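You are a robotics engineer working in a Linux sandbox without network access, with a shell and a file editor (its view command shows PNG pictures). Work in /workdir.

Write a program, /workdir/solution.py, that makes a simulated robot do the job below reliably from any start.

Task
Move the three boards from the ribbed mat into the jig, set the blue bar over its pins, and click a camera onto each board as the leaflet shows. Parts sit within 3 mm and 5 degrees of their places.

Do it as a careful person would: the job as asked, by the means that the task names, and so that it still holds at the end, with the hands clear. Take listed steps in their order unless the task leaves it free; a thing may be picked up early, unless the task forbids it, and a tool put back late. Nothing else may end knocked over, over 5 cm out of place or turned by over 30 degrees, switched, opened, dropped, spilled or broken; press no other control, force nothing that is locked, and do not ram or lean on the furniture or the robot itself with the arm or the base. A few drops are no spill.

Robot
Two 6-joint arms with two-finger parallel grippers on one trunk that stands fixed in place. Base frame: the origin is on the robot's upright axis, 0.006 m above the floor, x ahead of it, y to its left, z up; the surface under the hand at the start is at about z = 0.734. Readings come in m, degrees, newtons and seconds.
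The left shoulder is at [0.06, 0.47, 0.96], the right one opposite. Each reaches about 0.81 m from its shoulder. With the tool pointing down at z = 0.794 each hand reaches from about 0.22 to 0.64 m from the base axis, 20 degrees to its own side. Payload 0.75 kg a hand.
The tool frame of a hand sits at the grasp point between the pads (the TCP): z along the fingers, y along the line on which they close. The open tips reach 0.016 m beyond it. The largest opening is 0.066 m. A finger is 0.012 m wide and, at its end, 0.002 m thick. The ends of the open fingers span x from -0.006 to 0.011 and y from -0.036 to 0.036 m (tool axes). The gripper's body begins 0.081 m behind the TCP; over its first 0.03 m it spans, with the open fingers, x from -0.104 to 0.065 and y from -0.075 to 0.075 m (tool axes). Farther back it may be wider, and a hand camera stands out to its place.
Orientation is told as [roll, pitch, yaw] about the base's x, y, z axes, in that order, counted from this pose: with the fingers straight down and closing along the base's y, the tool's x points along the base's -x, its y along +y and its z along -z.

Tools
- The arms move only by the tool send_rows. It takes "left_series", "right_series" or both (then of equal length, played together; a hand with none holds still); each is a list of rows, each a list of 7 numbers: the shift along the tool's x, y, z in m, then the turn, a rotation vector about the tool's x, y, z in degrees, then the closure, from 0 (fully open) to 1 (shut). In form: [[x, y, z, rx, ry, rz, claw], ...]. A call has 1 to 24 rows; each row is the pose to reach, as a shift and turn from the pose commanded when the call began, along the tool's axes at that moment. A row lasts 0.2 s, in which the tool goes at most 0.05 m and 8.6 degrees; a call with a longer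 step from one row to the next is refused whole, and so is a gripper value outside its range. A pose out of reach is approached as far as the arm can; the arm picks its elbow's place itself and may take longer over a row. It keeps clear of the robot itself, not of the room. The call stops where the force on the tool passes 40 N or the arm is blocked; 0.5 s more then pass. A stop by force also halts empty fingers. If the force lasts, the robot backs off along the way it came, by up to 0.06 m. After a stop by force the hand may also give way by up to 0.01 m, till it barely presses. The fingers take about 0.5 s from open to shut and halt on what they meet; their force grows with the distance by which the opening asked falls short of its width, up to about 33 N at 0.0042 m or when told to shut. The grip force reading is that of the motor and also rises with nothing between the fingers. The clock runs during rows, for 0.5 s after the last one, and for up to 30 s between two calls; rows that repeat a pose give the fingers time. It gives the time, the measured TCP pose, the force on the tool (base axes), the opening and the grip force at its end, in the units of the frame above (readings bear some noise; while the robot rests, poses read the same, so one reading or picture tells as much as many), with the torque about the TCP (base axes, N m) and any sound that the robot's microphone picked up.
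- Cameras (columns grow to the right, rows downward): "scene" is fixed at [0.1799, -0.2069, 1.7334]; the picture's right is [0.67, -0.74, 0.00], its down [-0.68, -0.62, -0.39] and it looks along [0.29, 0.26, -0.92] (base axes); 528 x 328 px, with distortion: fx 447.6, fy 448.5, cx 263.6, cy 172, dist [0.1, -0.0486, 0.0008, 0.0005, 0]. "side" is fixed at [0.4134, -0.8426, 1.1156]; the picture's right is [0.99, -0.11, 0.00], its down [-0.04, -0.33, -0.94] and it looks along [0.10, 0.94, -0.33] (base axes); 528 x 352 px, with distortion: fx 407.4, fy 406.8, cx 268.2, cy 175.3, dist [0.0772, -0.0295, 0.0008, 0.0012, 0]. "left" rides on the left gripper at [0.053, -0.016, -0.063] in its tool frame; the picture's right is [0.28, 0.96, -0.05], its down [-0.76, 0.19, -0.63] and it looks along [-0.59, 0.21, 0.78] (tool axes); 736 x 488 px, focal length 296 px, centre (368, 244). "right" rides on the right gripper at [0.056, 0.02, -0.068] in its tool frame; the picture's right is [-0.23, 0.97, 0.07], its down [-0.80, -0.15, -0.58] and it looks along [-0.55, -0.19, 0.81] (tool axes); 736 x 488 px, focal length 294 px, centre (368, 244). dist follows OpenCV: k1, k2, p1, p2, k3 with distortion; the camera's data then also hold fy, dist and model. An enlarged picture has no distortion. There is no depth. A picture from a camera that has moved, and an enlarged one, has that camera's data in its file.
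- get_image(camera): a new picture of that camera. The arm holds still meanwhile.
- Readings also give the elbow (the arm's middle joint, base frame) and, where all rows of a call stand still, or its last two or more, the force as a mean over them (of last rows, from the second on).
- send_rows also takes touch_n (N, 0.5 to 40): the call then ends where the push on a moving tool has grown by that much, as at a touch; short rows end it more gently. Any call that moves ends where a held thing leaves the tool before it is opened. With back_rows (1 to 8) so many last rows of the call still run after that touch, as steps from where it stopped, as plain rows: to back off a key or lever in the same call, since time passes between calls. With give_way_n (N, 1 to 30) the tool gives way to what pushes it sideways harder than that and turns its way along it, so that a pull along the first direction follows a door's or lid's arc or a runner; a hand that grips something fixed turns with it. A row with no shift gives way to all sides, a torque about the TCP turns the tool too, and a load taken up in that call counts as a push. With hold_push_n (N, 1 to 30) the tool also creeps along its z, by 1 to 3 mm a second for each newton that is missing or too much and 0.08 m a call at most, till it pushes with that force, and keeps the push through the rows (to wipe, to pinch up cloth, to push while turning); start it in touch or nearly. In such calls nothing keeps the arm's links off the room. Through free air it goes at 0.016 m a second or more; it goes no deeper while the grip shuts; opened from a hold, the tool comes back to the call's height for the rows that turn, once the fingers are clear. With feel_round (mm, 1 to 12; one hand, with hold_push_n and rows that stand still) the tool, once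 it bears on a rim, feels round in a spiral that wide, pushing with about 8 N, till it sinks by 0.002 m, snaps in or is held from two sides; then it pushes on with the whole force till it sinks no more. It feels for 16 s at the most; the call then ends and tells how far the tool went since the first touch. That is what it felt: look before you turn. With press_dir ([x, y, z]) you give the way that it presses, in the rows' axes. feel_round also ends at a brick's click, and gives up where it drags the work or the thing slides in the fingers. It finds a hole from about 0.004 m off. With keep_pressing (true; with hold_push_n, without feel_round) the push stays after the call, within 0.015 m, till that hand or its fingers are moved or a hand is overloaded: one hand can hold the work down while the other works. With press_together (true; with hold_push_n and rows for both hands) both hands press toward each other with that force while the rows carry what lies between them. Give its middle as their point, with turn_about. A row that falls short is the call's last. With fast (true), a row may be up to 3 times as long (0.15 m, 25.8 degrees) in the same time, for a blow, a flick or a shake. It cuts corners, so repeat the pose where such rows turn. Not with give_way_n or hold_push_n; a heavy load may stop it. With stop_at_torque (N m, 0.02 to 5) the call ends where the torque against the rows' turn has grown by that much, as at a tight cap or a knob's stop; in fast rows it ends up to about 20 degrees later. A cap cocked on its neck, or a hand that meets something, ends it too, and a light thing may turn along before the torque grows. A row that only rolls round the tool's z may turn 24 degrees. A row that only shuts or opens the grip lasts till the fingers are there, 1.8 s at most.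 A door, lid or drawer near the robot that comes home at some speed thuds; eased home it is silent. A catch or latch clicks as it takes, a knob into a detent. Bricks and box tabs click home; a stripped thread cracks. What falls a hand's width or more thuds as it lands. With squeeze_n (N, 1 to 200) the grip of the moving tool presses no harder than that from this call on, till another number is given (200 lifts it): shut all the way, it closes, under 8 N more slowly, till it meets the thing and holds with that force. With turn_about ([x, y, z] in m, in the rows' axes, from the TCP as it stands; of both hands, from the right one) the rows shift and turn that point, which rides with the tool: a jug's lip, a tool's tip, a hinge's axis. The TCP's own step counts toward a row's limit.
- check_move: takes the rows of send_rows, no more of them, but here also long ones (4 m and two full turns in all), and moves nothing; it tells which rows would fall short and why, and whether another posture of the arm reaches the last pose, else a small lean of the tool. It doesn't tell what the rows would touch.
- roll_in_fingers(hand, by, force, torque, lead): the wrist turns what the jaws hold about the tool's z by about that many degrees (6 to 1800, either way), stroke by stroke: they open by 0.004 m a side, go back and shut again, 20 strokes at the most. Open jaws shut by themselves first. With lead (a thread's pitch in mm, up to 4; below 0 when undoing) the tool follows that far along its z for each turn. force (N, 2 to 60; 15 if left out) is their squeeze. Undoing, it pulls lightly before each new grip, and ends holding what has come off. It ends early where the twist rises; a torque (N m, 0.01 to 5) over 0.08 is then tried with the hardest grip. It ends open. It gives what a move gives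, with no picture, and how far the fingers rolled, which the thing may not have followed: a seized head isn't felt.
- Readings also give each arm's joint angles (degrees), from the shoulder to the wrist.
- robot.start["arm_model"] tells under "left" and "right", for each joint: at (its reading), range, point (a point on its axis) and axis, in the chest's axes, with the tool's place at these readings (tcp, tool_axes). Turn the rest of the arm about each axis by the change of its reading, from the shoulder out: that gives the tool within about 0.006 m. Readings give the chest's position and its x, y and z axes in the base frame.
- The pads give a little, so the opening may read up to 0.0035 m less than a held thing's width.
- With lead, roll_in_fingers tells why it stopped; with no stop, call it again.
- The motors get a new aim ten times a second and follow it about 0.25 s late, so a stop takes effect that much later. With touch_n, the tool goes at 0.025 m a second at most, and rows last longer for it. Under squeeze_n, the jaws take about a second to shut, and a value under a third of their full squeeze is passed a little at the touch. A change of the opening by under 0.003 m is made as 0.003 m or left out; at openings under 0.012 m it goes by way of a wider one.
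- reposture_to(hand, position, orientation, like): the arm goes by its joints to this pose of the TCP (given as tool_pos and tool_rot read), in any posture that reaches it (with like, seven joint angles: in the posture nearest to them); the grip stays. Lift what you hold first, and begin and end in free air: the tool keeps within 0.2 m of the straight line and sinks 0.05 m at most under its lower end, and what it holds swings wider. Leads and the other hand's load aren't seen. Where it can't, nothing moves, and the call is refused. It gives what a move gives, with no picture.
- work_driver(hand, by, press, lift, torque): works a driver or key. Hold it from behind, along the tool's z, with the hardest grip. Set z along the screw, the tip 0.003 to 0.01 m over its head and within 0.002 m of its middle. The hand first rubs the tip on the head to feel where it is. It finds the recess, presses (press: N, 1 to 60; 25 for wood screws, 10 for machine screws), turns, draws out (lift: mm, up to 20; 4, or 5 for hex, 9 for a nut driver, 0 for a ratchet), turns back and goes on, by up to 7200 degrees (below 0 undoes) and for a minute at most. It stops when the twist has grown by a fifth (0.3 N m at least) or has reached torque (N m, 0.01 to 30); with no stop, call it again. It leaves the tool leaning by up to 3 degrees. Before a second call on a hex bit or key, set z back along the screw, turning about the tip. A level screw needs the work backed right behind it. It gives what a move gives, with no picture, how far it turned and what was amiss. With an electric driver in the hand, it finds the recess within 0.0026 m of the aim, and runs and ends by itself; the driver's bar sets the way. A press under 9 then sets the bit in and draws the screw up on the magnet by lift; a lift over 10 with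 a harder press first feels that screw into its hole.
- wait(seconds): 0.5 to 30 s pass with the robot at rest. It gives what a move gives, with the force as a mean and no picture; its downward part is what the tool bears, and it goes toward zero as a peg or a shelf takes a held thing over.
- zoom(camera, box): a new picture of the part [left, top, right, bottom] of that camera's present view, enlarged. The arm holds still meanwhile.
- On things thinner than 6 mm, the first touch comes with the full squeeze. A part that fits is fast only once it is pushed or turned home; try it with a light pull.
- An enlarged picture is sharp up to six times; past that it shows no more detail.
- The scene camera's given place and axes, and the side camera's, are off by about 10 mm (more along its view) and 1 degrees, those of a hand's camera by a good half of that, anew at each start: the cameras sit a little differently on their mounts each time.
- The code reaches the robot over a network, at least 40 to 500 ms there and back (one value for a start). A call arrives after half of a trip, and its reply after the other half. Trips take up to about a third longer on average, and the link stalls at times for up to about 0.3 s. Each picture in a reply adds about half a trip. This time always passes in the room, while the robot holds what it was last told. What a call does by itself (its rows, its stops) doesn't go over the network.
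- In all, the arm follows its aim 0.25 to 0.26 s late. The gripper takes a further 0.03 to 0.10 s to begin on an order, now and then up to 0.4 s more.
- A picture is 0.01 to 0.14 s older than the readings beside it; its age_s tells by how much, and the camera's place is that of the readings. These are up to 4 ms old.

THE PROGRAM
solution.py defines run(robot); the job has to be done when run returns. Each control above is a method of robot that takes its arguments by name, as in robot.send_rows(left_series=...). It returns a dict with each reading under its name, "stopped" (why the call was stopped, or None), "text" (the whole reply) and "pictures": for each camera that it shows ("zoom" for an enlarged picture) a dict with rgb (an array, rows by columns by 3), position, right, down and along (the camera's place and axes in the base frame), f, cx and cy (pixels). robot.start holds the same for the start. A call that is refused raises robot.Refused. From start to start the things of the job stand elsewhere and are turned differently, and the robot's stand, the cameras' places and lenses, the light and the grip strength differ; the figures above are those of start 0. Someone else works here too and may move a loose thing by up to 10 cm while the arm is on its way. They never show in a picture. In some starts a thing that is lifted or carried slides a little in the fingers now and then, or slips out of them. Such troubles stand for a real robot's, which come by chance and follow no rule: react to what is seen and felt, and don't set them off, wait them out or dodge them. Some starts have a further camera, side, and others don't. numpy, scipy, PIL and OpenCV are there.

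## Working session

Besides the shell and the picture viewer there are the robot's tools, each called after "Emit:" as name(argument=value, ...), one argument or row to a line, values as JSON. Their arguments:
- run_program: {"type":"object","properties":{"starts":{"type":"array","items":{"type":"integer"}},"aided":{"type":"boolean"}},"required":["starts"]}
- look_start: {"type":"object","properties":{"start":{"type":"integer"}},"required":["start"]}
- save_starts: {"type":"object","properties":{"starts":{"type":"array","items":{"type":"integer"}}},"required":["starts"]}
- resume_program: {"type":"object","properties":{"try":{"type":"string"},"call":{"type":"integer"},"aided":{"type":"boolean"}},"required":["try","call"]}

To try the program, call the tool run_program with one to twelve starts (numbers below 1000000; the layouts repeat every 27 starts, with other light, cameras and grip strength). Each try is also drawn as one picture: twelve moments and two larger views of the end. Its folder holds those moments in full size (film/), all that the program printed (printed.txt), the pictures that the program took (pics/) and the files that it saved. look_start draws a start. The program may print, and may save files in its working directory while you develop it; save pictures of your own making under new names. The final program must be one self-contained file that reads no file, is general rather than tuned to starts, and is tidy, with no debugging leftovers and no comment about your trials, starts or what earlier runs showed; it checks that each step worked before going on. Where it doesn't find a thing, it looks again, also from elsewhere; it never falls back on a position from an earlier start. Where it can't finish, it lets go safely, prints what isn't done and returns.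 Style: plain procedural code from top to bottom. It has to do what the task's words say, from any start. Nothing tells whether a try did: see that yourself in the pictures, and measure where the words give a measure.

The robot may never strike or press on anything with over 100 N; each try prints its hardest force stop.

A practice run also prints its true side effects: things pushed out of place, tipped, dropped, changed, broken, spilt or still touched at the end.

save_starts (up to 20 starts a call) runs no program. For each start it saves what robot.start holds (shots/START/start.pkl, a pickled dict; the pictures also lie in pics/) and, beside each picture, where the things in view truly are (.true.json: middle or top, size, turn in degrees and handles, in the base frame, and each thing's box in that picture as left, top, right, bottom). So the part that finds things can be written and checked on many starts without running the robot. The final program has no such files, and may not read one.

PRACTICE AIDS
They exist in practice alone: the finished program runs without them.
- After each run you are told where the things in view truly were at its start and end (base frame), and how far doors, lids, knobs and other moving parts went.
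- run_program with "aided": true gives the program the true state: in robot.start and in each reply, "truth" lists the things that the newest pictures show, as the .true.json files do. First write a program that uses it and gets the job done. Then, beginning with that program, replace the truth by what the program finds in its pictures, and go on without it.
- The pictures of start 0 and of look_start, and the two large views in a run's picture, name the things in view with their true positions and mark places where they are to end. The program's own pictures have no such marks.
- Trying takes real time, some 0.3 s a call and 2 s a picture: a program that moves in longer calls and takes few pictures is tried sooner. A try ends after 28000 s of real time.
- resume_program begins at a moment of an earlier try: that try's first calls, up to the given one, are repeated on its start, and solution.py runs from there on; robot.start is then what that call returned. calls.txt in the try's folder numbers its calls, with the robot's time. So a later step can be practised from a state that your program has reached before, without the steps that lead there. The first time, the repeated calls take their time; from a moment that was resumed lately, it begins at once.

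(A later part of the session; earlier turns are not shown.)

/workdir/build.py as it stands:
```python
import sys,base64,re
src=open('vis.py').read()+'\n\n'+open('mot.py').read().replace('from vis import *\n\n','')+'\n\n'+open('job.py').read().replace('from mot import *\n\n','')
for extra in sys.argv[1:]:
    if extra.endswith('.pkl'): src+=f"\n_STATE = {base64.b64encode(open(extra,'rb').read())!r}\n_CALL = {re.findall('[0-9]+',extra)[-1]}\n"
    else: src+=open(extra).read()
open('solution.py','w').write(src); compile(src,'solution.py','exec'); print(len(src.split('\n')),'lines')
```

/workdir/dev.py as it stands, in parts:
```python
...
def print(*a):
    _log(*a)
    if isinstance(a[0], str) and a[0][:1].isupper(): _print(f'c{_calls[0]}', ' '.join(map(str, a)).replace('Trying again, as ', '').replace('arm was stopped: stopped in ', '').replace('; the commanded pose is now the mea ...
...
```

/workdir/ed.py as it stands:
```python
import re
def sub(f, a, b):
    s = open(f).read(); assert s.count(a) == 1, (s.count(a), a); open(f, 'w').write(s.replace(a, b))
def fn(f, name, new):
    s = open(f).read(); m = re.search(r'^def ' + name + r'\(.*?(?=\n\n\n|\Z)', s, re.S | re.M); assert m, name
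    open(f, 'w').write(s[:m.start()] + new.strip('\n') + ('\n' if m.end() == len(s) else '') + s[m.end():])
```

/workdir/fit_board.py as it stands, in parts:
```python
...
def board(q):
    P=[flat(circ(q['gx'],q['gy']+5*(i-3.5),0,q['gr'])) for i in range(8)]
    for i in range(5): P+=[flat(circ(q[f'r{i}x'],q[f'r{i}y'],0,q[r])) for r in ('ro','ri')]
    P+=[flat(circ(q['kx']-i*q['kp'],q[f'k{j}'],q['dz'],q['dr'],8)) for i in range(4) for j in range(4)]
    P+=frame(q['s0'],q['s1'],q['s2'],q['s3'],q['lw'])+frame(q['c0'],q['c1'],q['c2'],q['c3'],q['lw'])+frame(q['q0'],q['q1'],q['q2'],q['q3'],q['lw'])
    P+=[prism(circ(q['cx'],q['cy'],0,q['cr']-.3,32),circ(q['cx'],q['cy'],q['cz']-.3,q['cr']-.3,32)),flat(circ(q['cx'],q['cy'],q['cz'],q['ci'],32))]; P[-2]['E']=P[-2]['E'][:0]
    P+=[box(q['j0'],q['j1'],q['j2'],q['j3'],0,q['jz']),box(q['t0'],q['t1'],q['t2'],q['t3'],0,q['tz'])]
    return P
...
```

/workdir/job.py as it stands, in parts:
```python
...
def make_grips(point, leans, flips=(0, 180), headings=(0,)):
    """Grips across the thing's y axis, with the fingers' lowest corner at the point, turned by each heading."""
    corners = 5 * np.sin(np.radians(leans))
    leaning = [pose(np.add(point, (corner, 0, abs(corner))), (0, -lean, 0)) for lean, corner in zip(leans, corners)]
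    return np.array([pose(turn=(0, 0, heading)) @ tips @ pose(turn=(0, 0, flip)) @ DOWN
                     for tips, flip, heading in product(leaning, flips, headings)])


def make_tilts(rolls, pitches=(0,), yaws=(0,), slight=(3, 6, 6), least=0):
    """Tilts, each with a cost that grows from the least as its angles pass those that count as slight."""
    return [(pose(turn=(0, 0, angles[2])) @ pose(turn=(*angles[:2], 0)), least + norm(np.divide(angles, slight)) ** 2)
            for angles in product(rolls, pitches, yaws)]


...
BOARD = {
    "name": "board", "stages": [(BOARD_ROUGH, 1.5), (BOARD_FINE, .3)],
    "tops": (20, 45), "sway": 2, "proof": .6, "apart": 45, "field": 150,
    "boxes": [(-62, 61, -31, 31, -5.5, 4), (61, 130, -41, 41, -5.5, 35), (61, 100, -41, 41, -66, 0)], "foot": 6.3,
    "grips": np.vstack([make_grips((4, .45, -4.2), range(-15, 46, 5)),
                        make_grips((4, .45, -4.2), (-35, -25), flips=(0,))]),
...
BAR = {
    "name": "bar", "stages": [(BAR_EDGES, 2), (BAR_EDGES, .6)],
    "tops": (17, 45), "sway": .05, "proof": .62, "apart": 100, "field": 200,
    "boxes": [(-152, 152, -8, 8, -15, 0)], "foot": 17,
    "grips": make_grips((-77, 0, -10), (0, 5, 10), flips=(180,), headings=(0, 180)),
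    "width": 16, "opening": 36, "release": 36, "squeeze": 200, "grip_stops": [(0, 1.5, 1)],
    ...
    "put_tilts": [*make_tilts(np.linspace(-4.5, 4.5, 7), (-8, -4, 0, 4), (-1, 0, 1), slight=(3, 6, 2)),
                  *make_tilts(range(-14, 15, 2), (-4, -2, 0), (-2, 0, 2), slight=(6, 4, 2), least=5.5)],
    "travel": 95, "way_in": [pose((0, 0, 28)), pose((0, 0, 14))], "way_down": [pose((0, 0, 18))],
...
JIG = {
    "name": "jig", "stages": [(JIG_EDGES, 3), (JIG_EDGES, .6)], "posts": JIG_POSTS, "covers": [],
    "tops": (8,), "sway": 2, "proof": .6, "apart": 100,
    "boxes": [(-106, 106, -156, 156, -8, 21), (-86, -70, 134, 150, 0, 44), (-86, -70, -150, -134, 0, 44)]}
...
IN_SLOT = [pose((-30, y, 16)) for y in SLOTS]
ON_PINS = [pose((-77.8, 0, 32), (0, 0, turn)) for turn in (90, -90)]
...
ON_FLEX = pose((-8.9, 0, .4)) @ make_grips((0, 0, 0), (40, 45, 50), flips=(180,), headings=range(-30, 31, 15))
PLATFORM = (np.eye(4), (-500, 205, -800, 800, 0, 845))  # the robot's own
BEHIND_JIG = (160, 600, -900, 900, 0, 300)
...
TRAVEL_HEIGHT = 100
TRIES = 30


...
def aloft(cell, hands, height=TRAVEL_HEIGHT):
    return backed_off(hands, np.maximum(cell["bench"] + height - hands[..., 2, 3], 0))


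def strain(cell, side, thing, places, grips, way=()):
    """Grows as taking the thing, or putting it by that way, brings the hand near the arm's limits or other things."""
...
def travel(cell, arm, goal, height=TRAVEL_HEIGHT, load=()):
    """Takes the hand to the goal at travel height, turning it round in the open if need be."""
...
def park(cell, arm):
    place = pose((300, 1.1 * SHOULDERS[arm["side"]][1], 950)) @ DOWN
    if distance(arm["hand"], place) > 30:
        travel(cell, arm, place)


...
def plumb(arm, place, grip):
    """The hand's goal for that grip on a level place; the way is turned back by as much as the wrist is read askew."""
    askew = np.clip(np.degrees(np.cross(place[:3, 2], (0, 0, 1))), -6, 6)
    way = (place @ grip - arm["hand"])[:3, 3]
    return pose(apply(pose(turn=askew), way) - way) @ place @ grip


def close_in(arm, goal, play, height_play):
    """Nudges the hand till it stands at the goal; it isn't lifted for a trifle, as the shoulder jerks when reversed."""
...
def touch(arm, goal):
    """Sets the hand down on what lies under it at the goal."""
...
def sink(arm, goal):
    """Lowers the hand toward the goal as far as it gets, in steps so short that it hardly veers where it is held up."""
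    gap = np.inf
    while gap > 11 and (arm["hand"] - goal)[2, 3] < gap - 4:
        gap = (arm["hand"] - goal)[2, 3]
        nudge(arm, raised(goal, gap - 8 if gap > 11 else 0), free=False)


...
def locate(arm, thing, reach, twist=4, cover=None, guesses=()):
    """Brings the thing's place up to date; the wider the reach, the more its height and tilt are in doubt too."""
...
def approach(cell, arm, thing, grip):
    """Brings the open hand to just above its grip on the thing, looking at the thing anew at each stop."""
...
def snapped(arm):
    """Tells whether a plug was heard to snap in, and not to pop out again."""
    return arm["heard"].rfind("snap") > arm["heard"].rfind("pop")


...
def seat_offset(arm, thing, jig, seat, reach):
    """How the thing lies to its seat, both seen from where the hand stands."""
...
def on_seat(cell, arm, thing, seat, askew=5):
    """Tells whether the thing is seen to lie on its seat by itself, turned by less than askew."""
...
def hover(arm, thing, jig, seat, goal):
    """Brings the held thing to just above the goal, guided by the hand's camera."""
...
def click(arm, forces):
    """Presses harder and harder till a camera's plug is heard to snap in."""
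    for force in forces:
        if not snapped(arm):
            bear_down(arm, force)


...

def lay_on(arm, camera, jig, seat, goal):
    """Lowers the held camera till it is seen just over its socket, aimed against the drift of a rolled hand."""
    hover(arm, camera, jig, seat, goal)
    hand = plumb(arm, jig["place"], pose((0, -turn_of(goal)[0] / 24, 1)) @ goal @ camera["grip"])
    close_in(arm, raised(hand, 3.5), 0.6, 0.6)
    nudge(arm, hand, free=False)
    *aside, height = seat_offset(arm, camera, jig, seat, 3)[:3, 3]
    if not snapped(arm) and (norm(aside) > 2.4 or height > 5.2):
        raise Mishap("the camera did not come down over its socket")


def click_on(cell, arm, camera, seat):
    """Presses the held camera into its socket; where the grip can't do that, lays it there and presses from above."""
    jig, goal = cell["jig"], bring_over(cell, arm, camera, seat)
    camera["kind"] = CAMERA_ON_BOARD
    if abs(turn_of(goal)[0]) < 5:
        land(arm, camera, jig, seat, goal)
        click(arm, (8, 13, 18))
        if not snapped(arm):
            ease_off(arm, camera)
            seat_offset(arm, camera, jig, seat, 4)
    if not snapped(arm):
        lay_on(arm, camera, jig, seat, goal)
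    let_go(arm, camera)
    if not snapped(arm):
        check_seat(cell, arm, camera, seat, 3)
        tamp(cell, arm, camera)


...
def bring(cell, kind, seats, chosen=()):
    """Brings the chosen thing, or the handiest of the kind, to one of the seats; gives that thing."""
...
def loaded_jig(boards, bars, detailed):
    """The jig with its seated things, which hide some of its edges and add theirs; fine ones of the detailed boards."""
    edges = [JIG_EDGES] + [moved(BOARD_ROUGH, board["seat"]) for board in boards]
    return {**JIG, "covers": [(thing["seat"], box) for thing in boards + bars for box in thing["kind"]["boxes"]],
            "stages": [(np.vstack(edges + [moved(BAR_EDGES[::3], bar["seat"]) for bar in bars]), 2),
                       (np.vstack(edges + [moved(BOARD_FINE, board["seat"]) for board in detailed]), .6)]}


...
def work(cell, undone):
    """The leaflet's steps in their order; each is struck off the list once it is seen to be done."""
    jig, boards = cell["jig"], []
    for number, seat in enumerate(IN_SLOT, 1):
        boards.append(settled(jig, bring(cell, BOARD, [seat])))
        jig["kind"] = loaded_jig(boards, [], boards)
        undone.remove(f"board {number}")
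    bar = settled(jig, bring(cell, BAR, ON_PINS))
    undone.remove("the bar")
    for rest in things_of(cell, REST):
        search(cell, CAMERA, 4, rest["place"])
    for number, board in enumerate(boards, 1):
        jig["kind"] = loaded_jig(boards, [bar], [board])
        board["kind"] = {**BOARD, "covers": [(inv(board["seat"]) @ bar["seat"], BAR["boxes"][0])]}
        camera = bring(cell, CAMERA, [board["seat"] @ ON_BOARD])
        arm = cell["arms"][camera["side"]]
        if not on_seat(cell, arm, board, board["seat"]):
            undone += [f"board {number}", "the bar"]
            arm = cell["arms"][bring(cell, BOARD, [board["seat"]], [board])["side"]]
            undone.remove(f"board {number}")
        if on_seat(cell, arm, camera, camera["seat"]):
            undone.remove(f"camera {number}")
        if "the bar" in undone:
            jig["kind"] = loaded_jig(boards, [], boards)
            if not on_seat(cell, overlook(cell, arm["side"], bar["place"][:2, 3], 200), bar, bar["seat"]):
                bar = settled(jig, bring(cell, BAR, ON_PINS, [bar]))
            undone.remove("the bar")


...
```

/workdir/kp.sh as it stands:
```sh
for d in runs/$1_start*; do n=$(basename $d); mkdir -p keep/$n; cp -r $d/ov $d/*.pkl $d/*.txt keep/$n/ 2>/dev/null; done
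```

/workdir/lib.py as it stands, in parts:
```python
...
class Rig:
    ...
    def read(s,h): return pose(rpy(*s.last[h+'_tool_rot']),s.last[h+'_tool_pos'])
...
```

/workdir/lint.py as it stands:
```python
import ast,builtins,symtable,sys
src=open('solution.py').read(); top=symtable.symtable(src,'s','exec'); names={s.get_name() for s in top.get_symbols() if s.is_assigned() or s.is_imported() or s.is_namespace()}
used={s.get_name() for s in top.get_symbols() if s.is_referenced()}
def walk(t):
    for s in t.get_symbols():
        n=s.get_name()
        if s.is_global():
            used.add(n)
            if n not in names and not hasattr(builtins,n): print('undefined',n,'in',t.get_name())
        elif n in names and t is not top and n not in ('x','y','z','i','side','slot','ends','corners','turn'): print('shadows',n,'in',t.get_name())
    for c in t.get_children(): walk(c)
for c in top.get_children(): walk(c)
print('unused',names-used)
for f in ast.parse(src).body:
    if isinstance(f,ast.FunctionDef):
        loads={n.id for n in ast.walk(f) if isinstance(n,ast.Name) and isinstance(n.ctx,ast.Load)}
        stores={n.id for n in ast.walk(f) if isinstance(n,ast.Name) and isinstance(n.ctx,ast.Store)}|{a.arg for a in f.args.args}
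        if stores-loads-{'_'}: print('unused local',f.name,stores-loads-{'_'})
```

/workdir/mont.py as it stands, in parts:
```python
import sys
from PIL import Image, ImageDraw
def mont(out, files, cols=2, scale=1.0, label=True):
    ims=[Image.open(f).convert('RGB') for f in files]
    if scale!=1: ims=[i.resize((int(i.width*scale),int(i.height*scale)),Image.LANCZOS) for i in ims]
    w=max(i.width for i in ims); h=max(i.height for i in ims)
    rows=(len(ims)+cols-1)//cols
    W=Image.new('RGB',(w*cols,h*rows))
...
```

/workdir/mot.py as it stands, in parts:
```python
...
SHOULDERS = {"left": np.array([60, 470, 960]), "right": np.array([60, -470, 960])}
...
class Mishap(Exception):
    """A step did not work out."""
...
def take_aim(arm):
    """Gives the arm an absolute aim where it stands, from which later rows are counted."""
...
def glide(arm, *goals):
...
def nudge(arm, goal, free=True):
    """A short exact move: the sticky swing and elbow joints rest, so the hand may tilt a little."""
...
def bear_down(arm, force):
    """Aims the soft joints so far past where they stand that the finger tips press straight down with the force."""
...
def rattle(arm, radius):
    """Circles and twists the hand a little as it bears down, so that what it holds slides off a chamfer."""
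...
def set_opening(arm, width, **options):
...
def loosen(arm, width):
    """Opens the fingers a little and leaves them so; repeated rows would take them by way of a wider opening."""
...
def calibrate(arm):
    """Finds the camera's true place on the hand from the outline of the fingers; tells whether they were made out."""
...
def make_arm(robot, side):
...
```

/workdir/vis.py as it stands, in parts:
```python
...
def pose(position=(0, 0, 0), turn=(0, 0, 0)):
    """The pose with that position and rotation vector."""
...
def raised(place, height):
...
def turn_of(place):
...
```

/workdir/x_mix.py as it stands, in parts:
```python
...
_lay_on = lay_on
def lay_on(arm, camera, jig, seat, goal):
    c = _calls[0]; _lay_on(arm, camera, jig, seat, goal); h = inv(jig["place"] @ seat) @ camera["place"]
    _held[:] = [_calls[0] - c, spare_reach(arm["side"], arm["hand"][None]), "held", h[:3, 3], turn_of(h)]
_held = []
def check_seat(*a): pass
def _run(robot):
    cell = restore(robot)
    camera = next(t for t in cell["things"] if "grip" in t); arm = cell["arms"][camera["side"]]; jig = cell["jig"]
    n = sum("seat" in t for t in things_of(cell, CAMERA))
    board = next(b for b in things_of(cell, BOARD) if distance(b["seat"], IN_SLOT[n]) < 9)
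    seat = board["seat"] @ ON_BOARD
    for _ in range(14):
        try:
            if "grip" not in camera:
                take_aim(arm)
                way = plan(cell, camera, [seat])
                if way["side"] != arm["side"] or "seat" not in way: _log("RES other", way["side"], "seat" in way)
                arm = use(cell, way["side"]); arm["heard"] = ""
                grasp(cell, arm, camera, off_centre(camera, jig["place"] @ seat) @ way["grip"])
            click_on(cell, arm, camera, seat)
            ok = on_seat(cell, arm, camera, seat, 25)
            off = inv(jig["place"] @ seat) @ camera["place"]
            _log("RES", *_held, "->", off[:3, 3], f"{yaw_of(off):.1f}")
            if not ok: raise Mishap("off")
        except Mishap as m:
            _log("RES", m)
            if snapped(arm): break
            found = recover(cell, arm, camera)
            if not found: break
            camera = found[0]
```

Emit:
resume_program(
  try="105_start231",
  call=357,
)

```text
start 231: the program ran to its end; ended at 1849 s after 629 calls; force stops 0; side effects: none; picture: runs/121_start231/film.png
truly, at the start (base frame, m): terminal board middle [0.469, 0.46, 0.768], turned 101.0 degrees; terminal board middle [0.478, 0.382, 0.768], turned 101.0 degrees; terminal board middle [0.511, 0.27, 0.768], turned 93.0 degrees; hold-down bar middle [0.341, -0.012, 0.757], turned -106.0 degrees; scanner camera module middle [0.455, -0.2, 0.766], turned 97.0 degrees; scanner camera module middle [0.455, -0.253, 0.766], turned -81.0 degrees; scanner camera module middle [0.51, -0.203, 0.766], turned 83.0 degrees; scanner camera module middle [0.505, -0.252, 0.766], turned -98.0 degrees; third receipt printer middle [0.415, 0.267, 0.773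], turned to -12.9 degrees (shut 0.0, open 40.0); second receipt printer middle [0.383, 0.365, 0.773], turned to -12.9 degrees (shut 0.0, open 40.0); module rest middle [0.479, -0.226, 0.756], turned -95.0 degrees; first receipt printer middle [0.374, 0.443, 0.773], turned to -12.9 degrees (shut 0.0, open 40.0); ribbed foam mat middle [0.518, 0.379, 0.755], turned -83.0 degrees
truly, at the end (base frame, m): terminal board middle [0.567, 0.095, 0.772], turned -89.0 degrees; terminal board middle [0.568, 0.002, 0.772], turned -89.0 degrees; terminal board middle [0.57, -0.09, 0.772], turned -90.0 degrees; hold-down bar middle [0.521, 0.001, 0.782], turned -89.0 degrees; scanner camera module middle [0.454, -0.201, 0.766], turned 97.0 degrees; scanner camera module middle [0.609, -0.005, 0.777], turned -83.0 degrees; scanner camera module middle [0.51, -0.204, 0.766], turned 83.0 degrees; scanner camera module middle [0.607, 0.088, 0.776], turned -90.0 degrees; second receipt printer middle [0.663, 0.004, 0.784], turned to -0.0 degrees (shut 0.0, open 40.0); third receipt printer middle [0.664, -0.087, 0.784], turned to -0.0 degrees (shut 0.0, open 40.0); first receipt printer middle [0.662, 0.096, 0.784], turned to -0.0 degrees (shut 0.0, open 40.0); camera leaflet middle [0.841, 0.004, 0.881], turned -89.0 degrees; module rest middle [0.479, -0.227, 0.756], turned -95.0 degrees; ribbed foam mat middle [0.519, 0.379, 0.755], turned -82.0 degrees; carton of card readers middle [0.83, 0.337, 0.831], turned -95.0 degrees; carton of shield cans middle [0.83, 0.341, 0.776], turned -90.0 degrees
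truly, parts that move: third receipt printer turns from 0 (shut) to 40 (open) degrees: -12.9 at the start, -12.9 to -0 on the way, -0 at the end; second receipt printer turns from 0 (shut) to 40 (open) degrees: -12.9 at the start, -12.9 to -0 on the way, -0 at the end; first receipt printer turns from 0 (shut) to 40 (open) degrees: -12.9 at the start, -12.9 to -0 on the way, -0 at the end
real 953 cpu 135
```

```bash
cd /workdir && grep -E "RES|Trace|Error|!!" runs/121*/log.txt | tr -s ' ' | sed 's/\[ /[/g; s/ \]/]/g' | cut -c5-200
```

```text
18 [3.2] held [-0.6 0.5 3.3] [12.1 -3.9 2.6] -> [0. -0. 0.] -0.0
off
8 [5.4] held [-0.7 0.5 2.8] [13.1 -3.6 2.6] -> [0. 0. 0.] -0.0
off
15 [3.4] held [-1.1 1.2 3.2] [12.7 -0.7 2.4] -> [-0.5 0.8 1.5] 7.4
16 [0.4] held [0.1 0.7 3.5] [11.4 -3.1 1.5] -> [0. 1.4 1.5] 16.4
7 [3.8] held [-0.2 1. 2.6] [12. -2.7 2.4] -> [-0.4 0.8 1.4] 5.5
12 [5.2] held [0. 0.8 2.6] [11.7 -1.1 2.3] -> [-0.1 -0. 1.6] 4.2
10 [4.7] held [-0.1 0.4 2.5] [13.2 -0.7 1.8] -> [-0. -0.2 1.3] 0.5
9 [5.6] held [-0.5 0.4 2.1] [11.6 -0.7 2.6] -> [-0.1 -0. 1.6] 4.0
7 [4.9] held [-0.5 0.5 2.1] [12.4 -0.4 2.1] -> [0.1 -0.2 1.2] 0.7
10 [5.3] held [-0.1 0.6 3.2] [12.7 0.5 2.7] -> [-0.1 3.4 -0.] 2.3
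off
19 [3.6] held [-0.2 1. 4.2] [11.4 -3.7 2.7] -> [-0.6 1.8 1.1] 16.5
11 [5.1] held [-0.6 0.5 2.3] [12.3 -0.5 2.4] -> [0. 0. 0.] 0.0
off
13 [3.5] held [0.4 0.6 3.2] [11.7 -2. 2.4] -> [-0.3 0.2 1.5] 5.2
8 [5.4] held [-0.9 0.3 2.2] [11.9 -1. 2.9] -> [0. 0.5 0.8] 6.1
```

```bash
cd /workdir && sh kp.sh 121; grep -B4 -A5 "RES.*-> \[ *0\. *-*0\. *0\.\]" runs/121*/log.txt | tr -s ' ' | sed 's/\[ /[/g; s/ \]/]/g' | cut -c1-130
```

```text
lay_on camera [-0.6 0.5 3.3] [12.1 -3.9 2.6]
 loosen c389 moved [-1.5 3.6 1.5] F[3.2, 3.7, -1.0] w11.2 g0.1
 out c390 moved [-0.3 -1.3 29.] F[4.5, 4.3, -2.0] w11.2 g0.0
 #11 c392 camera on_seat r16 q0.37 d[8.4 -12.1 5.2] [-0.4 0.6 2.1]
RES 18 [3.2] held [-0.6 0.5 3.3] [12.1 -3.9 2.6] -> [0. -0. 0.] -0.0
RES off
 #12 c398 camera discover r2.5 q1.00 d[-0.2 -0. 0.2] [-0.3 0.2 -0.1]
 #13 c399 cameraB discover r2.5 q0.59 d[-2.3 -0. -0.1] [0.2 0.1 0.3]
plan camera [609.8 5.3 771.7] cost 29.8 right lean 45 flip 
 #14 c403 camera approach r32 q1.00 d[-0.4 -9. 1.1] [-1. 0.1 -0.7]
--
lay_on camera [-0.7 0.5 2.8] [13.1 -3.6 2.6]
 loosen c443 moved [-0.6 1.5 0.9] F[2.6, 4.0, -1.3] w11.2 g0.1
 out c444 moved [-0.8 0. 29.5] F[3.9, 4.6, -2.9] w11.2 g0.0
 #33 c446 camera on_seat r16 q0.45 d[-1.8 0.2 4.2] [-1.2 4.4 0.6]
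RES 8 [5.4] held [-0.7 0.5 2.8] [13.1 -3.6 2.6] -> [0. 0. 0.] -0.0
RES off
 #34 c452 camera discover r2.5 q1.00 d[-0.2 -0. 0.2] [-0.3 0.2 -0.1]
 #35 c453 cameraB discover r2.5 q0.57 d[-0.2 -0. -0.2] [0.2 1.1 0.6]
plan camera [610.7 4.4 772.] cost 32.2 right lean 45 flip 
 #36 c457 camera approach r32 q1.00 d[0.2 -8.2 1.8] [-0.8 0. -0.7]
--
lay_on camera [-0.6 0.5 2.3] [12.3 -0.5 2.4]
 loosen c886 moved [-2. 2. 0.2] F[-1.5, -0.7, -0.3] w11.2 g0.0
 out c887 moved [0.1 -0.8 27.5] F[3.2, 4.1, -2.5] w11.2 g0.0
 #206 c889 camera on_seat r16 q0.46 d[-6. 16.7 -21.7] [-0.3 0. -0.9]
RES 11 [5.1] held [-0.6 0.5 2.3] [12.3 -0.5 2.4] -> [0. 0. 0.] 0.0
RES off
 #207 c895 camera discover r2.5 q1.00 d[-0.3 -0. 0.2] [-0.2 0.2 0.]
 #208 c896 cameraB discover r2.5 q0.58 d[-0.4 -0. -0.1] [0.9 1.1 2.3]
plan camera [610.7 4.4 771.4] cost 31.8 right lean 45 flip 
 #209 c900 camera approach r32 q1.00 d[0.6 -8.9 2.3] [-0.9 0. -0.9]
```

```bash
cd /workdir && python mont.py v/a.png 3 0.6 keep/121_start231/ov/{9,11,12,31,33,34}.jpg
```

```text
(no output)
```

View /workdir/v/a.png

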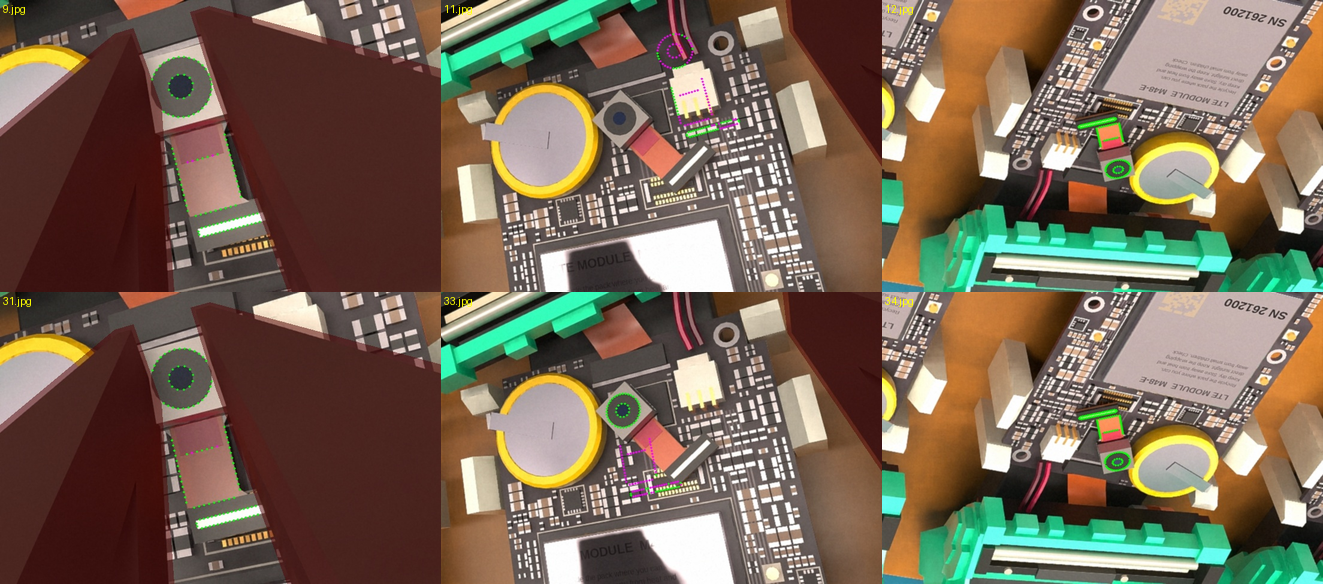

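```bash
cd /workdir
python - <<'EOF'
from ed import *
sub('job.py','''make_tilts(range(-14, 15, 2), (-4, -2, 0), (-2, 0, 2), slight=(6, 4, 2), least=5.5)''','''make_tilts(range(-18, 19, 2), (-4, -2, 0), slight=(6, 4, 2), least=5.5)''')
s=open('x_mix.py').read()
s=s.replace('''    c = _calls[0]; _lay_on(arm, camera, jig, seat, goal); h''','''    c = _calls[0]; _mode[0] += 1
    if _mode[0] % 3:
        hover(arm, camera, jig, seat, goal)
        close_in(arm, plumb(arm, jig["place"], pose((0, -turn_of(goal)[0] / 40, 4.3)) @ goal @ camera["grip"]), 0.5, 0.5)
        seat_offset(arm, camera, jig, seat, 3)
        loosen(arm, 11.5)
    else: _lay_on(arm, camera, jig, seat, goal)
    h''').replace('_held[:] = [','_held[:] = ["air" if _mode[0] % 3 else "touch", ').replace('_held = []','_held = []; _mode = [0]').replace('range(14)','range(21)')
open('x_mix2.py','w').write(s)
EOF
python build.py dev.py keep/105_start231/state357.pkl x_mix2.py
```

```text
1714 lines
```

Emit:
resume_program(
  try="105_start231",
  call=357,
)

```text
start 231: the program ran to its end; ended at 2425 s after 913 calls; force stops 0; side effects: none; picture: runs/122_start231/film.png
truly, at the start (base frame, m): terminal board middle [0.469, 0.46, 0.768], turned 101.0 degrees; terminal board middle [0.478, 0.382, 0.768], turned 101.0 degrees; terminal board middle [0.511, 0.27, 0.768], turned 93.0 degrees; hold-down bar middle [0.341, -0.012, 0.757], turned -106.0 degrees; scanner camera module middle [0.455, -0.2, 0.766], turned 97.0 degrees; scanner camera module middle [0.455, -0.253, 0.766], turned -81.0 degrees; scanner camera module middle [0.51, -0.203, 0.766], turned 83.0 degrees; scanner camera module middle [0.505, -0.252, 0.766], turned -98.0 degrees; third receipt printer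 middle [0.415, 0.267, 0.773], turned to -12.9 degrees (shut 0.0, open 40.0); second receipt printer middle [0.383, 0.365, 0.773], turned to -12.9 degrees (shut 0.0, open 40.0); module rest middle [0.479, -0.226, 0.756], turned -95.0 degrees; first receipt printer middle [0.374, 0.443, 0.773], turned to -12.9 degrees (shut 0.0, open 40.0); ribbed foam mat middle [0.518, 0.379, 0.755], turned -83.0 degrees
truly, at the end (base frame, m): terminal board middle [0.567, 0.095, 0.772], turned -89.0 degrees; terminal board middle [0.568, 0.003, 0.772], turned -89.0 degrees; terminal board middle [0.57, -0.09, 0.772], turned -90.0 degrees; hold-down bar middle [0.52, 0.001, 0.782], turned -89.0 degrees; scanner camera module middle [0.454, -0.201, 0.766], turned 97.0 degrees; scanner camera module middle [0.608, -0.004, 0.777], turned -93.0 degrees; scanner camera module middle [0.51, -0.204, 0.766], turned 83.0 degrees; scanner camera module middle [0.607, 0.088, 0.776], turned -90.0 degrees; second receipt printer middle [0.663, 0.005, 0.784], turned to -0.0 degrees (shut 0.0, open 40.0); third receipt printer middle [0.664, -0.087, 0.784], turned to -0.0 degrees (shut 0.0, open 40.0); first receipt printer middle [0.662, 0.096, 0.784], turned to -0.0 degrees (shut 0.0, open 40.0); camera leaflet middle [0.841, 0.004, 0.881], turned -89.0 degrees; module rest middle [0.479, -0.227, 0.756], turned -95.0 degrees; ribbed foam mat middle [0.519, 0.379, 0.755], turned -82.0 degrees; carton of card readers middle [0.83, 0.337, 0.831], turned -95.0 degrees; carton of shield cans middle [0.83, 0.341, 0.776], turned -90.0 degrees
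truly, parts that move: third receipt printer turns from 0 (shut) to 40 (open) degrees: -12.9 at the start, -12.9 to -0 on the way, -0 at the end; second receipt printer turns from 0 (shut) to 40 (open) degrees: -12.9 at the start, -12.9 to -0 on the way, -0 at the end; first receipt printer turns from 0 (shut) to 40 (open) degrees: -12.9 at the start, -12.9 to -0 on the way, -0 at the end
real 1475 cpu 170
```

```bash
cd /workdir && grep -E "RES|Trace|Error|!!|loosen" runs/122*/log.txt | tr -s ' ' | sed 's/\[ /[/g; s/ \]/]/g; s/ F\[.*//' | cut -c1-200
```

```text
 loosen c377 moved [-3.4 2.3 -1.8]
RES air 8 [5.1] held [0.1 -0. 4.2] [17.9 -2.9 0.] -> [0.1 1.1 1.4] 6.7
 loosen c418 moved [-0.2 0.7 0.1]
RES air 14 [5.] held [-0. -0.2 3.6] [15.2 -1.6 0.3] -> [-0.3 0.2 1.3] -0.5
RES the hand did not get to its goal
 loosen c489 moved [0.1 -0. 0.2]
RES air 10 [3.9] held [-0.5 0.2 3.1] [15.7 -1.1 0.3] -> [-0.2 0.4 1.2] 7.1
 loosen c533 moved [-0.2 -0. -0.5]
RES air 11 [3.5] held [0.2 0.3 4.] [12.6 -2.9 0.1] -> [0.2 0.9 1.6] 6.9
 loosen c578 moved [0.2 0.4 0.7]
RES touch 10 [5.4] held [-0.7 0.5 3.1] [15.8 1.5 0.1] -> [-0.1 0.8 1.2] 10.1
 loosen c626 moved [-0. 0.9 0.3]
RES air 18 [4.2] held [0.7 -0.1 4.9] [14.2 -1.2 0.] -> [-0.2 0.5 1.1] 0.9
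 loosen c669 moved [-1.3 0.8 -1.7]
RES air 16 [5.1] held [0.4 -0.3 4.3] [13.1 -0.7 0.6] -> [0. 0.7 1.2] 9.9
 loosen c713 moved [-0.2 -1.2 0.1]
RES touch 13 [5.] held [-1. 0.5 3.3] [15.6 0.9 0.3] -> [-0. 0.5 1.2] 7.5
 loosen c758 moved [0.2 0. 0.2]
RES air 16 [4.5] held [-0.3 -1. 4.] [15.8 0.4 -0.1] -> [-0.1 -0.2 1.2] -0.2
 loosen c806 moved [-0.3 -0.8 -1.2]
RES air 16 [4.] held [-0.2 0. 4.6] [12.3 -1. 0.6] -> [-0.4 0. 1.1] -0.9
 loosen c857 moved [-0.1 0.8 0.2]
RES touch 15 [3.2] held [-0.6 0.2 2.3] [12.4 -0.6 0.5] -> [-0.2 -0.8 1.1] -10.8
RES other left True
 loosen c898 moved [-0.3 -1.2 0.6]
RES air 11 [3.9] held [-0. 0.3 4.6] [-16. -0.4 0.4] -> [0. 0.2 1.4] 4.3
RES other right True
 loosen c942 moved [0.3 1.9 3.4]
RES air 9 [3.6] held [0.1 -0.5 4.6] [15.1 -1.2 -0.] -> [-0.4 -0.2 1.1] -1.2
 loosen c986 moved [-0.2 -0.9 -0.3]
RES touch 9 [4.7] held [-0.3 0.4 3.4] [13.1 0.1 -0.] -> [0.1 -1.2 1.3] -7.4
RES other left True
 loosen c1039 moved [-0.6 -0.9 0.2]
RES air 11 [3.8] held [-0. -0.3 4.3] [-17.3 0.4 0.3] -> [-0.3 0.9 1.2] 2.8
RES other right True
 loosen c1086 moved [-0.1 -1.6 -1.2]
RES air 14 [3.] held [-0.9 0. 2.8] [15.6 -1. -0.2] -> [-0.3 -1.9 1.5] -14.4
RES other left True
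 loosen c1132 moved [0.7 -0.8 3.1]
RES touch 11 [3.6] held [-0.5 -1.2 2.3] [-17.1 1.3 0.2] -> [-0.1 -1. 1.] -11.6
 loosen c1165 moved [-0.3 -0.8 0.]
RES air 7 [4.8] held [-0.2 0.2 4.8] [-16.8 0.8 0.3] -> [-0.3 0.6 1.1] 4.1
RES other right True
 loosen c1217 moved [-0.2 -0.7 -1.3]
RES air 19 [3.2] held [0.1 -1.5 3.9] [12.9 -2.6 -0.1] -> [-0.2 -0.8 1.3] -8.3
RES other left True
 loosen c1266 moved [-0.2 0.9 -0.2]
RES touch 11 [3.6] held [-0.3 -1. 2.7] [-16.2 -0.4 -0.7] -> [-0.1 -0.2 0.8] -3.8
```

```bash
cd /workdir
grep -n "SHIELD\|shield" vis.py; sed -n '/^BOARD_ROUGH/,/^MODULE_EDGES/p' vis.py | cut -c1-160 | head -20
cat > e.py <<'EOF'
from ed import *
fn('job.py','lay_on','''def lay_on(arm, camera, jig, seat, goal):
    """Sets the held camera on its socket; a rolled hand would slide aside on the board, so it opens just above it."""
    roll = turn_of(goal)[0]
    hover(arm, camera, jig, seat, goal)
    hand = plumb(arm, jig["place"], pose((0, -roll / 32, 1)) @ goal @ camera["grip"])
    close_in(arm, raised(hand, 3.4), 0.6, 0.6)
    if abs(roll) < PRESSING_ROLL:
        nudge(arm, hand, free=False)
    else:
        loosen(arm, camera["kind"]["release"])
''')
sub('job.py','if abs(turn_of(goal)[0]) < 5:','if abs(turn_of(goal)[0]) < PRESSING_ROLL:')
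sub('job.py','TRIES = 30\n','PRESSING_ROLL = 5  # a camera that is rolled further does not snap in\nTRIES = 30\n')
fn('job.py','tamp','''def put_fingers_on(cell, arm, thing, touches):
    """Sets the shut fingers on the thing, in that one of the hand poses from which the arm can press best."""
    hand = touches[np.argmin(strain(cell, arm["side"], thing, thing["place"], touches))]
    approach(cell, arm, thing, raised(hand, 4))
    set_opening(arm, 0)
    touch(arm, plumb(arm, thing["place"], hand))


def tamp(cell, arm, camera):
    """Presses a camera that lies on its socket home."""
    put_fingers_on(cell, arm, camera, ON_FLEX)
    click(arm, (5, 10, 15, 20, 26, 32))
    bear_down(arm, 0)
    glide(arm, raised(arm["hand"], 30))
    if not snapped(arm):
        raise Mishap("the camera did not snap in")


def press_back(cell, arm, board):
    """Presses a board that has ridden up back into its slot; tells whether it is then seen to lie there."""
    try:
        put_fingers_on(cell, arm, board, ON_SHIELD)
        bear_down(arm, 10)
        rattle(arm, 2)
        bear_down(arm, 0)
    except Mishap as mishap:
        print("Trying again, as", mishap)
    glide(arm, raised(arm["hand"], 30))
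    return on_seat(cell, arm, board, board["seat"])
''')
sub('job.py','PLATFORM = (np.eye','ON_SHIELD = make_grips((12, 0, 2.5), (20, 30, 40), flips=(180,), headings=(0,))\nPLATFORM = (np.eye')
sub('job.py','''            arm = cell["arms"][bring(cell, BOARD, [board["seat"]], [board])["side"]]
''','''            if not press_back(cell, arm, board):
                arm = cell["arms"][bring(cell, BOARD, [board["seat"]], [board])["side"]]
''')
EOF
python e.py
```

```text
BOARD_ROUGH = np.vstack([
    patch(-60.8, -28.8, -30.1, 30.7, .5, LIGHT, 3), disc(46.5, 16.5, 4.5, 12.1, YELLOW, 24, foot=.6),
    disc(46.5, 16.5, 4.75, 9.85, STEEL, 20), patch(45, 53.5, -20.1, -11.9, 3.6, LIGHT, 3)])
BOARD_FINE = np.vstack(
    [disc(-33.1 - 7.6 * i, y, .67, 1, DARK, 8) for i in range(4) for y in (22, 7.8, -6.8, -21)]
    + [disc(-22.5, y, 0, 1.69, LIGHT, 12) for y in np.arange(-17, 19, 5)]
    + [disc(x, y, 0, 2.65, LIGHT, 16) for x, y in ((57.5, -23.1), (5.5, 27), (2.5, -26.5), (-25, 25.5), (-25.5, -24))]
    + [white_frame(-18, 26, -17, 24, 2), white_frame(28.38, 34.19, -13.84, -1.19, 1)])
# A camera module's x runs from its plug to its head, under whose middle the origin lies.
MODULE_EDGES = np.vstack([
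```

```bash
cd /workdir && cat > e.py <<'EOF'
from ed import *
fn('job.py','put_fingers_on','''def point_at(cell, arm, thing, touches):
    """Brings the shut fingers over the thing, for that touch with which the arm can press best; gives their goal."""
    hand = touches[np.argmin(strain(cell, arm["side"], thing, thing["place"], touches))]
    approach(cell, arm, thing, raised(hand, 4))
    set_opening(arm, 0)
    return plumb(arm, thing["place"], hand)
''')
sub('job.py','put_fingers_on(cell, arm, camera, ON_FLEX)','touch(arm, point_at(cell, arm, camera, ON_FLEX))')
sub('job.py','put_fingers_on(cell, arm, board, ON_SHIELD)','sink(arm, point_at(cell, arm, board, ON_SHIELD))')
sub('job.py','ON_SHIELD = make_grips((12, 0, 2.5), (20, 30, 40), flips=(180,), headings=(0,))','ON_SHIELD = pose((13, 2, 2)) @ make_grips((0, 0, 0), (30, 35, 40), flips=(180,), headings=range(-30, 31, 15))')
EOF
python e.py; cat > x_back2.py <<'EOF'

def _run(robot):
    global _cell
    robot.start["pictures"] = {s: robot.get_image(camera=s)["pictures"][s] for s in SHOULDERS}
    robot.start.update({k: v for k, v in robot.wait(seconds=0.5).items() if k != "pictures"})
    arms = {side: make_arm(robot, side) for side in SHOULDERS}
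    cell = _cell = {"arms": arms, "things": [], "bench": 743, "fixed": [PLATFORM]}
    arm = arms["right"]
    for a in arms.values(): take_aim(a)
    back = arm["hand"]
    park(cell, arm); print("Calibrated", calibrate(arm)); travel(cell, arm, aloft(cell, back)); glide(arm, raised(back, 10))
    jig = cell["jig"] = {"kind": JIG, "place": pose((546, 16, 766), (0, 0, 6)) @ inv(IN_SLOT[1])}
    boards = [{"kind": BOARD, "seat": s, "place": jig["place"] @ s} for s in IN_SLOT]
    bar = {"kind": BAR, "seat": ON_PINS[0], "place": jig["place"] @ ON_PINS[0]}
    cell["things"] = [jig, bar, *boards]
    cell["floor"] = (np.eye(4), (-2000, 2000, -2000, 2000, 0, cell["bench"])); cell["fixed"] += [cell["floor"], (jig["place"], BEHIND_JIG)]
    board = boards[2]; jig["kind"] = loaded_jig(boards, [bar], [board])
    board["kind"] = {**BOARD, "covers": [(inv(board["seat"]) @ bar["seat"], BAR["boxes"][0])]}
    locate(arm, jig, 32, 8)
    print("On seat", on_seat(cell, arm, board, board["seat"]))
    print("Pressed", press_back(cell, arm, board))
    print("Pressed", press_back(cell, arm, board))
    park(cell, arm)
EOF
python build.py dev.py x_back2.py
```

```text
1716 lines
```

Emit:
resume_program(
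  try="118_start1003",
  call=510,
)

```text
start 1003: the program ran to its end; ended at 1200 s after 59 calls; force stops 0; side effects: none; picture: runs/123_start1003/film.png
truly, at the start (base frame, m): terminal board middle [0.461, 0.449, 0.763], turned 119.0 degrees; terminal board middle [0.493, 0.359, 0.763], turned 114.0 degrees; terminal board middle [0.524, 0.255, 0.763], turned -44.0 degrees; hold-down bar middle [0.333, 0.098, 0.752], turned -89.0 degrees; scanner camera module middle [0.543, -0.205, 0.761], turned 42.0 degrees; scanner camera module middle [0.529, -0.25, 0.761], turned -111.0 degrees; scanner camera module middle [0.596, -0.218, 0.761], turned -117.0 degrees; scanner camera module middle [0.578, -0.262, 0.761], turned 63.0 degrees; second receipt printer middle [0.405, 0.322, 0.768], turned to -12.9 degrees (shut 0.0, open 40.0); first receipt printer middle [0.376, 0.404, 0.768], turned to -12.9 degrees (shut 0.0, open 40.0); third receipt printer middle [0.589, 0.323, 0.775], turned to 0.0 degrees (shut 0.0, open 40.0); ribbed foam mat middle [0.525, 0.365, 0.75], turned -78.0 degrees; module rest middle [0.562, -0.233, 0.751], turned -108.0 degrees
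truly, at the end (base frame, m): terminal board middle [0.555, -0.077, 0.767], turned -84.0 degrees; terminal board middle [0.546, 0.016, 0.767], turned -84.0 degrees; terminal board middle [0.536, 0.106, 0.767], turned -84.0 degrees; hold-down bar middle [0.498, 0.01, 0.777], turned -84.0 degrees; scanner camera module middle [0.596, -0.08, 0.771], turned -84.0 degrees; scanner camera module middle [0.576, 0.103, 0.771], turned -84.0 degrees; scanner camera module middle [0.586, 0.012, 0.771], turned -85.0 degrees; scanner camera module middle [0.578, -0.262, 0.761], turned 63.0 degrees; ribbed foam mat middle [0.525, 0.366, 0.75], turned -78.0 degrees; module rest middle [0.562, -0.233, 0.751], turned -108.0 degrees
truly, parts that move: second receipt printer turns from 0 (shut) to 40 (open) degrees: -12.9 at the start, -85 to 0.8 on the way, -0 at the end; first receipt printer turns from 0 (shut) to 40 (open) degrees: -12.9 at the start, -85 to 12.5 on the way, -0 at the end; third receipt printer turns from 0 (shut) to 40 (open) degrees: 0 at the start, -85 to 0 on the way, -0 at the end
c10 Calibrated True
c17 On seat False
c37 Pressed True
c56 Pressed True
real 91 cpu 12
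```

```bash
cd /workdir && cat runs/123*/log.txt | tr -s ' ' | sed 's/\[ /[/g; s/ \]/]/g' | cut -c1-130
```

```text
calibrate q1.00
Calibrated True
 #1 c14 jig <module> r32 q0.65 d[-1.5 8.3 10.3] [2.6 -2.4 -0.8]
 #2 c16 board on_seat r16 q0.87 d[0.3 -0.3 1.5] [0.4 -1.7 -0.4]
 #3 c17 jig on_seat r16 q0.78 d[-0.1 1. -0.8] [0.5 0.9 0.1]
check board [-0.1 -1.1 2.6] [-0. -2.7 -0.5]
On seat False
 #4 c20 board approach r32 q0.83 d[0.3 1.4 2.3] [0.1 0.1 -0.2]
 #5 c22 board approach r8 q0.88 d[-0.6 -1.8 -0.6] [0.1 -0.1 0.]
 #6 c24 board approach r4 q0.91 d[-0.5 -1.4 -0.1] [-0.1 0.1 -0.1]
 nudge c25 [1.8 -0.1 -5.9] miss [1. 1.4 2.7] spare [34.9] F[-0.7, 0.0, 1.0] w65.9
 nudge c26 [-1. -1.4 -2.7] miss [-0.3 -0.2 -0.3] spare [35.9] F[-2.5, -0.9, 0.7] w65.9
 #7 c27 board approach r2 q0.93 d[-0.4 -0.1 0.1] [-0. 0.2 0.]
 nudge c29 [0.7 -0.2 -8.] miss [0.8 0.6 1.1] spare [33.1] F[-0.4, 0.0, 1.3] w0.0
 nudge c30 [-0.8 -0.6 -6.2] miss [1.1 0.8 1.9] spare [31.6] F[0.5, 0.4, 1.3] w0.0
 press c31 10 moved [-0.6 0.5 -2.2] F[3.9, 3.0, 13.8] q[61.2 59.7] w0.0
 rattle c32 2.0 moved [-0.2 -0.1 -0.]
 #8 c36 board on_seat r16 q0.85 d[-1.2 -1.5 1.5] [0. 0.2 -0.4]
 #9 c37 jig on_seat r16 q0.75 d[-0.6 -1. 1.4] [0. 0.3 -0.1]
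check board [-0.4 -0.6 0.] [0. -0.1 -0.3]
Pressed True
 #10 c40 board approach r32 q0.80 d[1.8 1.3 1.] [0. -0.3 -0.2]
 #11 c42 board approach r8 q0.88 d[-0.9 -1.3 -0.7] [-0.1 0. -0.1]
 #12 c44 board approach r4 q0.90 d[-0.5 -1.4 -0.1] [0. 0.1 0.1]
 nudge c45 [0.6 0.5 -5.3] miss [1.1 0.4 1.9] spare [40.3] F[-0.9, -0.6, 2.0] w65.9
 #13 c46 board approach r2 q0.92 d[0.1 -0.2 -0.1] [-0. 0. -0.]
 nudge c48 [0.3 -0. -8.] miss [-0.5 -0.4 -1.5] spare [38.] F[-2.7, -2.1, 0.7] w0.0
 nudge c49 [0.5 0.4 -4.1] miss [-0.1 0.4 1.1] spare [37.3] F[-1.8, -1.3, 1.1] w0.0
 press c50 10 moved [0.1 0.2 -0.8] F[0.4, 1.6, 12.3] q[62.5 56.2] w0.0
 rattle c51 2.0 moved [-0.4 -0.3 0.]
 #14 c55 board on_seat r16 q0.88 d[0. -1.4 0.2] [-0.1 -0.2 -0.2]
 #15 c56 jig on_seat r16 q0.77 d[1.2 -0.6 0.1] [-0.1 -0.1 -0.1]
check board [-0.9 -0.9 -0.1] [0. -0.1 -0.1]
Pressed True
```

```bash
cd /workdir
python - <<'EOF'
from ed import *
sub('job.py','''        bear_down(arm, 10)
        rattle(arm, 2)
''','''        bear_down(arm, 10)
''')
EOF
diff job_118.py job.py; python build.py && python lint.py; python build.py dev.py; python -c "print([(s,s%27) for s in (1012,1013,1014,1015,1022,1023,1025,1041,1050,1068,1077,1030)])"
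```

```text
27,29c27,30
< def make_tilts(rolls, pitches=(0,), yaws=(0,)):
<     return np.array([pose(turn=(0, 0, yaw)) @ pose(turn=(roll, pitch, 0))
<                      for roll, pitch, yaw in product(rolls, pitches, yaws)])
---
> def make_tilts(rolls, pitches=(0,), yaws=(0,), slight=(3, 6, 6), least=0):
>     """Tilts, each with a cost that grows from the least as its angles pass those that count as slight."""
>     return [(pose(turn=(0, 0, angles[2])) @ pose(turn=(*angles[:2], 0)), least + norm(np.divide(angles, slight)) ** 2)
>             for angles in product(rolls, pitches, yaws)]
65,66c66,67
<     "put_tilts": np.vstack([make_tilts(np.linspace(-4.5, 4.5, 7), (-8, -4, 0, 4), (-1, 0, 1)),
<                             make_tilts(range(-14, 15, 2), (-8, -4, 0))]),
---
>     "put_tilts": [*make_tilts(np.linspace(-4.5, 4.5, 7), (-8, -4, 0, 4), (-1, 0, 1), slight=(3, 6, 2)),
>                   *make_tilts(range(-18, 19, 2), (-4, -2, 0), slight=(6, 4, 2), least=5.5)],
93a95
> ON_SHIELD = pose((13, 2, 2)) @ make_grips((0, 0, 0), (30, 35, 40), flips=(180,), headings=range(-30, 31, 15))
103a106
> PRESSING_ROLL = 5  # a camera that is rolled further does not snap in
182,185c185,187
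<     tilts, slight = (thing["kind"]["put_tilts"], (3, 6, 2)) if way else (thing["kind"]["take_tilts"], (3, 6, 6))
<     costs = np.array([norm(turn_of(tilt) / slight) ** 2 + strain(cell, side, thing, place @ tilt, grips, way)
<                       for tilt in tilts])
<     return costs.min(0), tilts[costs.argmin(0)]
---
>     tilts = thing["kind"]["put_tilts" if way else "take_tilts"]
>     costs = np.array([cost + strain(cell, side, thing, place @ tilt, grips, way) for tilt, cost in tilts])
>     return costs.min(0), [tilts[i][0] for i in costs.argmin(0)]
706,709c708,711
< def tamp(cell, arm, camera):
<     """Presses a camera that lies on its socket home with the shut fingers, from where the arm can press best."""
<     grip = ON_FLEX[np.argmin(strain(cell, arm["side"], camera, camera["place"], ON_FLEX))]
<     approach(cell, arm, camera, raised(grip, 4))
---
> def point_at(cell, arm, thing, touches):
>     """Brings the shut fingers over the thing, for that touch with which the arm can press best; gives their goal."""
>     hand = touches[np.argmin(strain(cell, arm["side"], thing, thing["place"], touches))]
>     approach(cell, arm, thing, raised(hand, 4))
711c713,718
<     touch(arm, plumb(arm, camera["place"], grip))
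---
>     return plumb(arm, thing["place"], hand)
> 
> 
> def tamp(cell, arm, camera):
>     """Presses a camera that lies on its socket home."""
>     touch(arm, point_at(cell, arm, camera, ON_FLEX))
718a726,749
> def press_back(cell, arm, board):
>     """Presses a board that has ridden up back into its slot; tells whether it is then seen to lie there."""
>     try:
>         sink(arm, point_at(cell, arm, board, ON_SHIELD))
>         bear_down(arm, 10)
>         bear_down(arm, 0)
>     except Mishap as mishap:
>         print("Trying again, as", mishap)
>     glide(arm, raised(arm["hand"], 30))
>     return on_seat(cell, arm, board, board["seat"])
> 
> 
> def lay_on(arm, camera, jig, seat, goal):
>     """Sets the held camera on its socket; a rolled hand would slide aside on the board, so it opens just above it."""
>     roll = turn_of(goal)[0]
>     hover(arm, camera, jig, seat, goal)
>     hand = plumb(arm, jig["place"], pose((0, -roll / 32, 1)) @ goal @ camera["grip"])
>     close_in(arm, raised(hand, 3.4), 0.6, 0.6)
>     if abs(roll) < PRESSING_ROLL:
>         nudge(arm, hand, free=False)
>     else:
>         loosen(arm, camera["kind"]["release"])
> 
> 
722,723c753,754
<     camera["kind"], roll = CAMERA_ON_BOARD, turn_of(goal)[0]
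<     if abs(roll) < 5:
---
>     camera["kind"] = CAMERA_ON_BOARD
>     if abs(turn_of(goal)[0]) < PRESSING_ROLL:
730,733c761
<         hover(arm, camera, jig, seat, goal)
<         hand = plumb(arm, jig["place"], pose((0, -roll / 24, 1)) @ goal @ camera["grip"])
<         close_in(arm, raised(hand, 3.5), 0.6, 0.6)
<         nudge(arm, hand, free=False)
---
>         lay_on(arm, camera, jig, seat, goal)
861c889,890
<             arm = cell["arms"][bring(cell, BOARD, [board["seat"]], [board])["side"]]
---
>             if not press_back(cell, arm, board):
>                 arm = cell["arms"][bring(cell, BOARD, [board["seat"]], [board])["side"]]
1551 lines
unused {'run'}
1692 lines
[(1012, 13), (1013, 14), (1014, 15), (1015, 16), (1022, 23), (1023, 24), (1025, 26), (1041, 15), (1050, 24), (1068, 15), (1077, 24), (1030, 4)]
```

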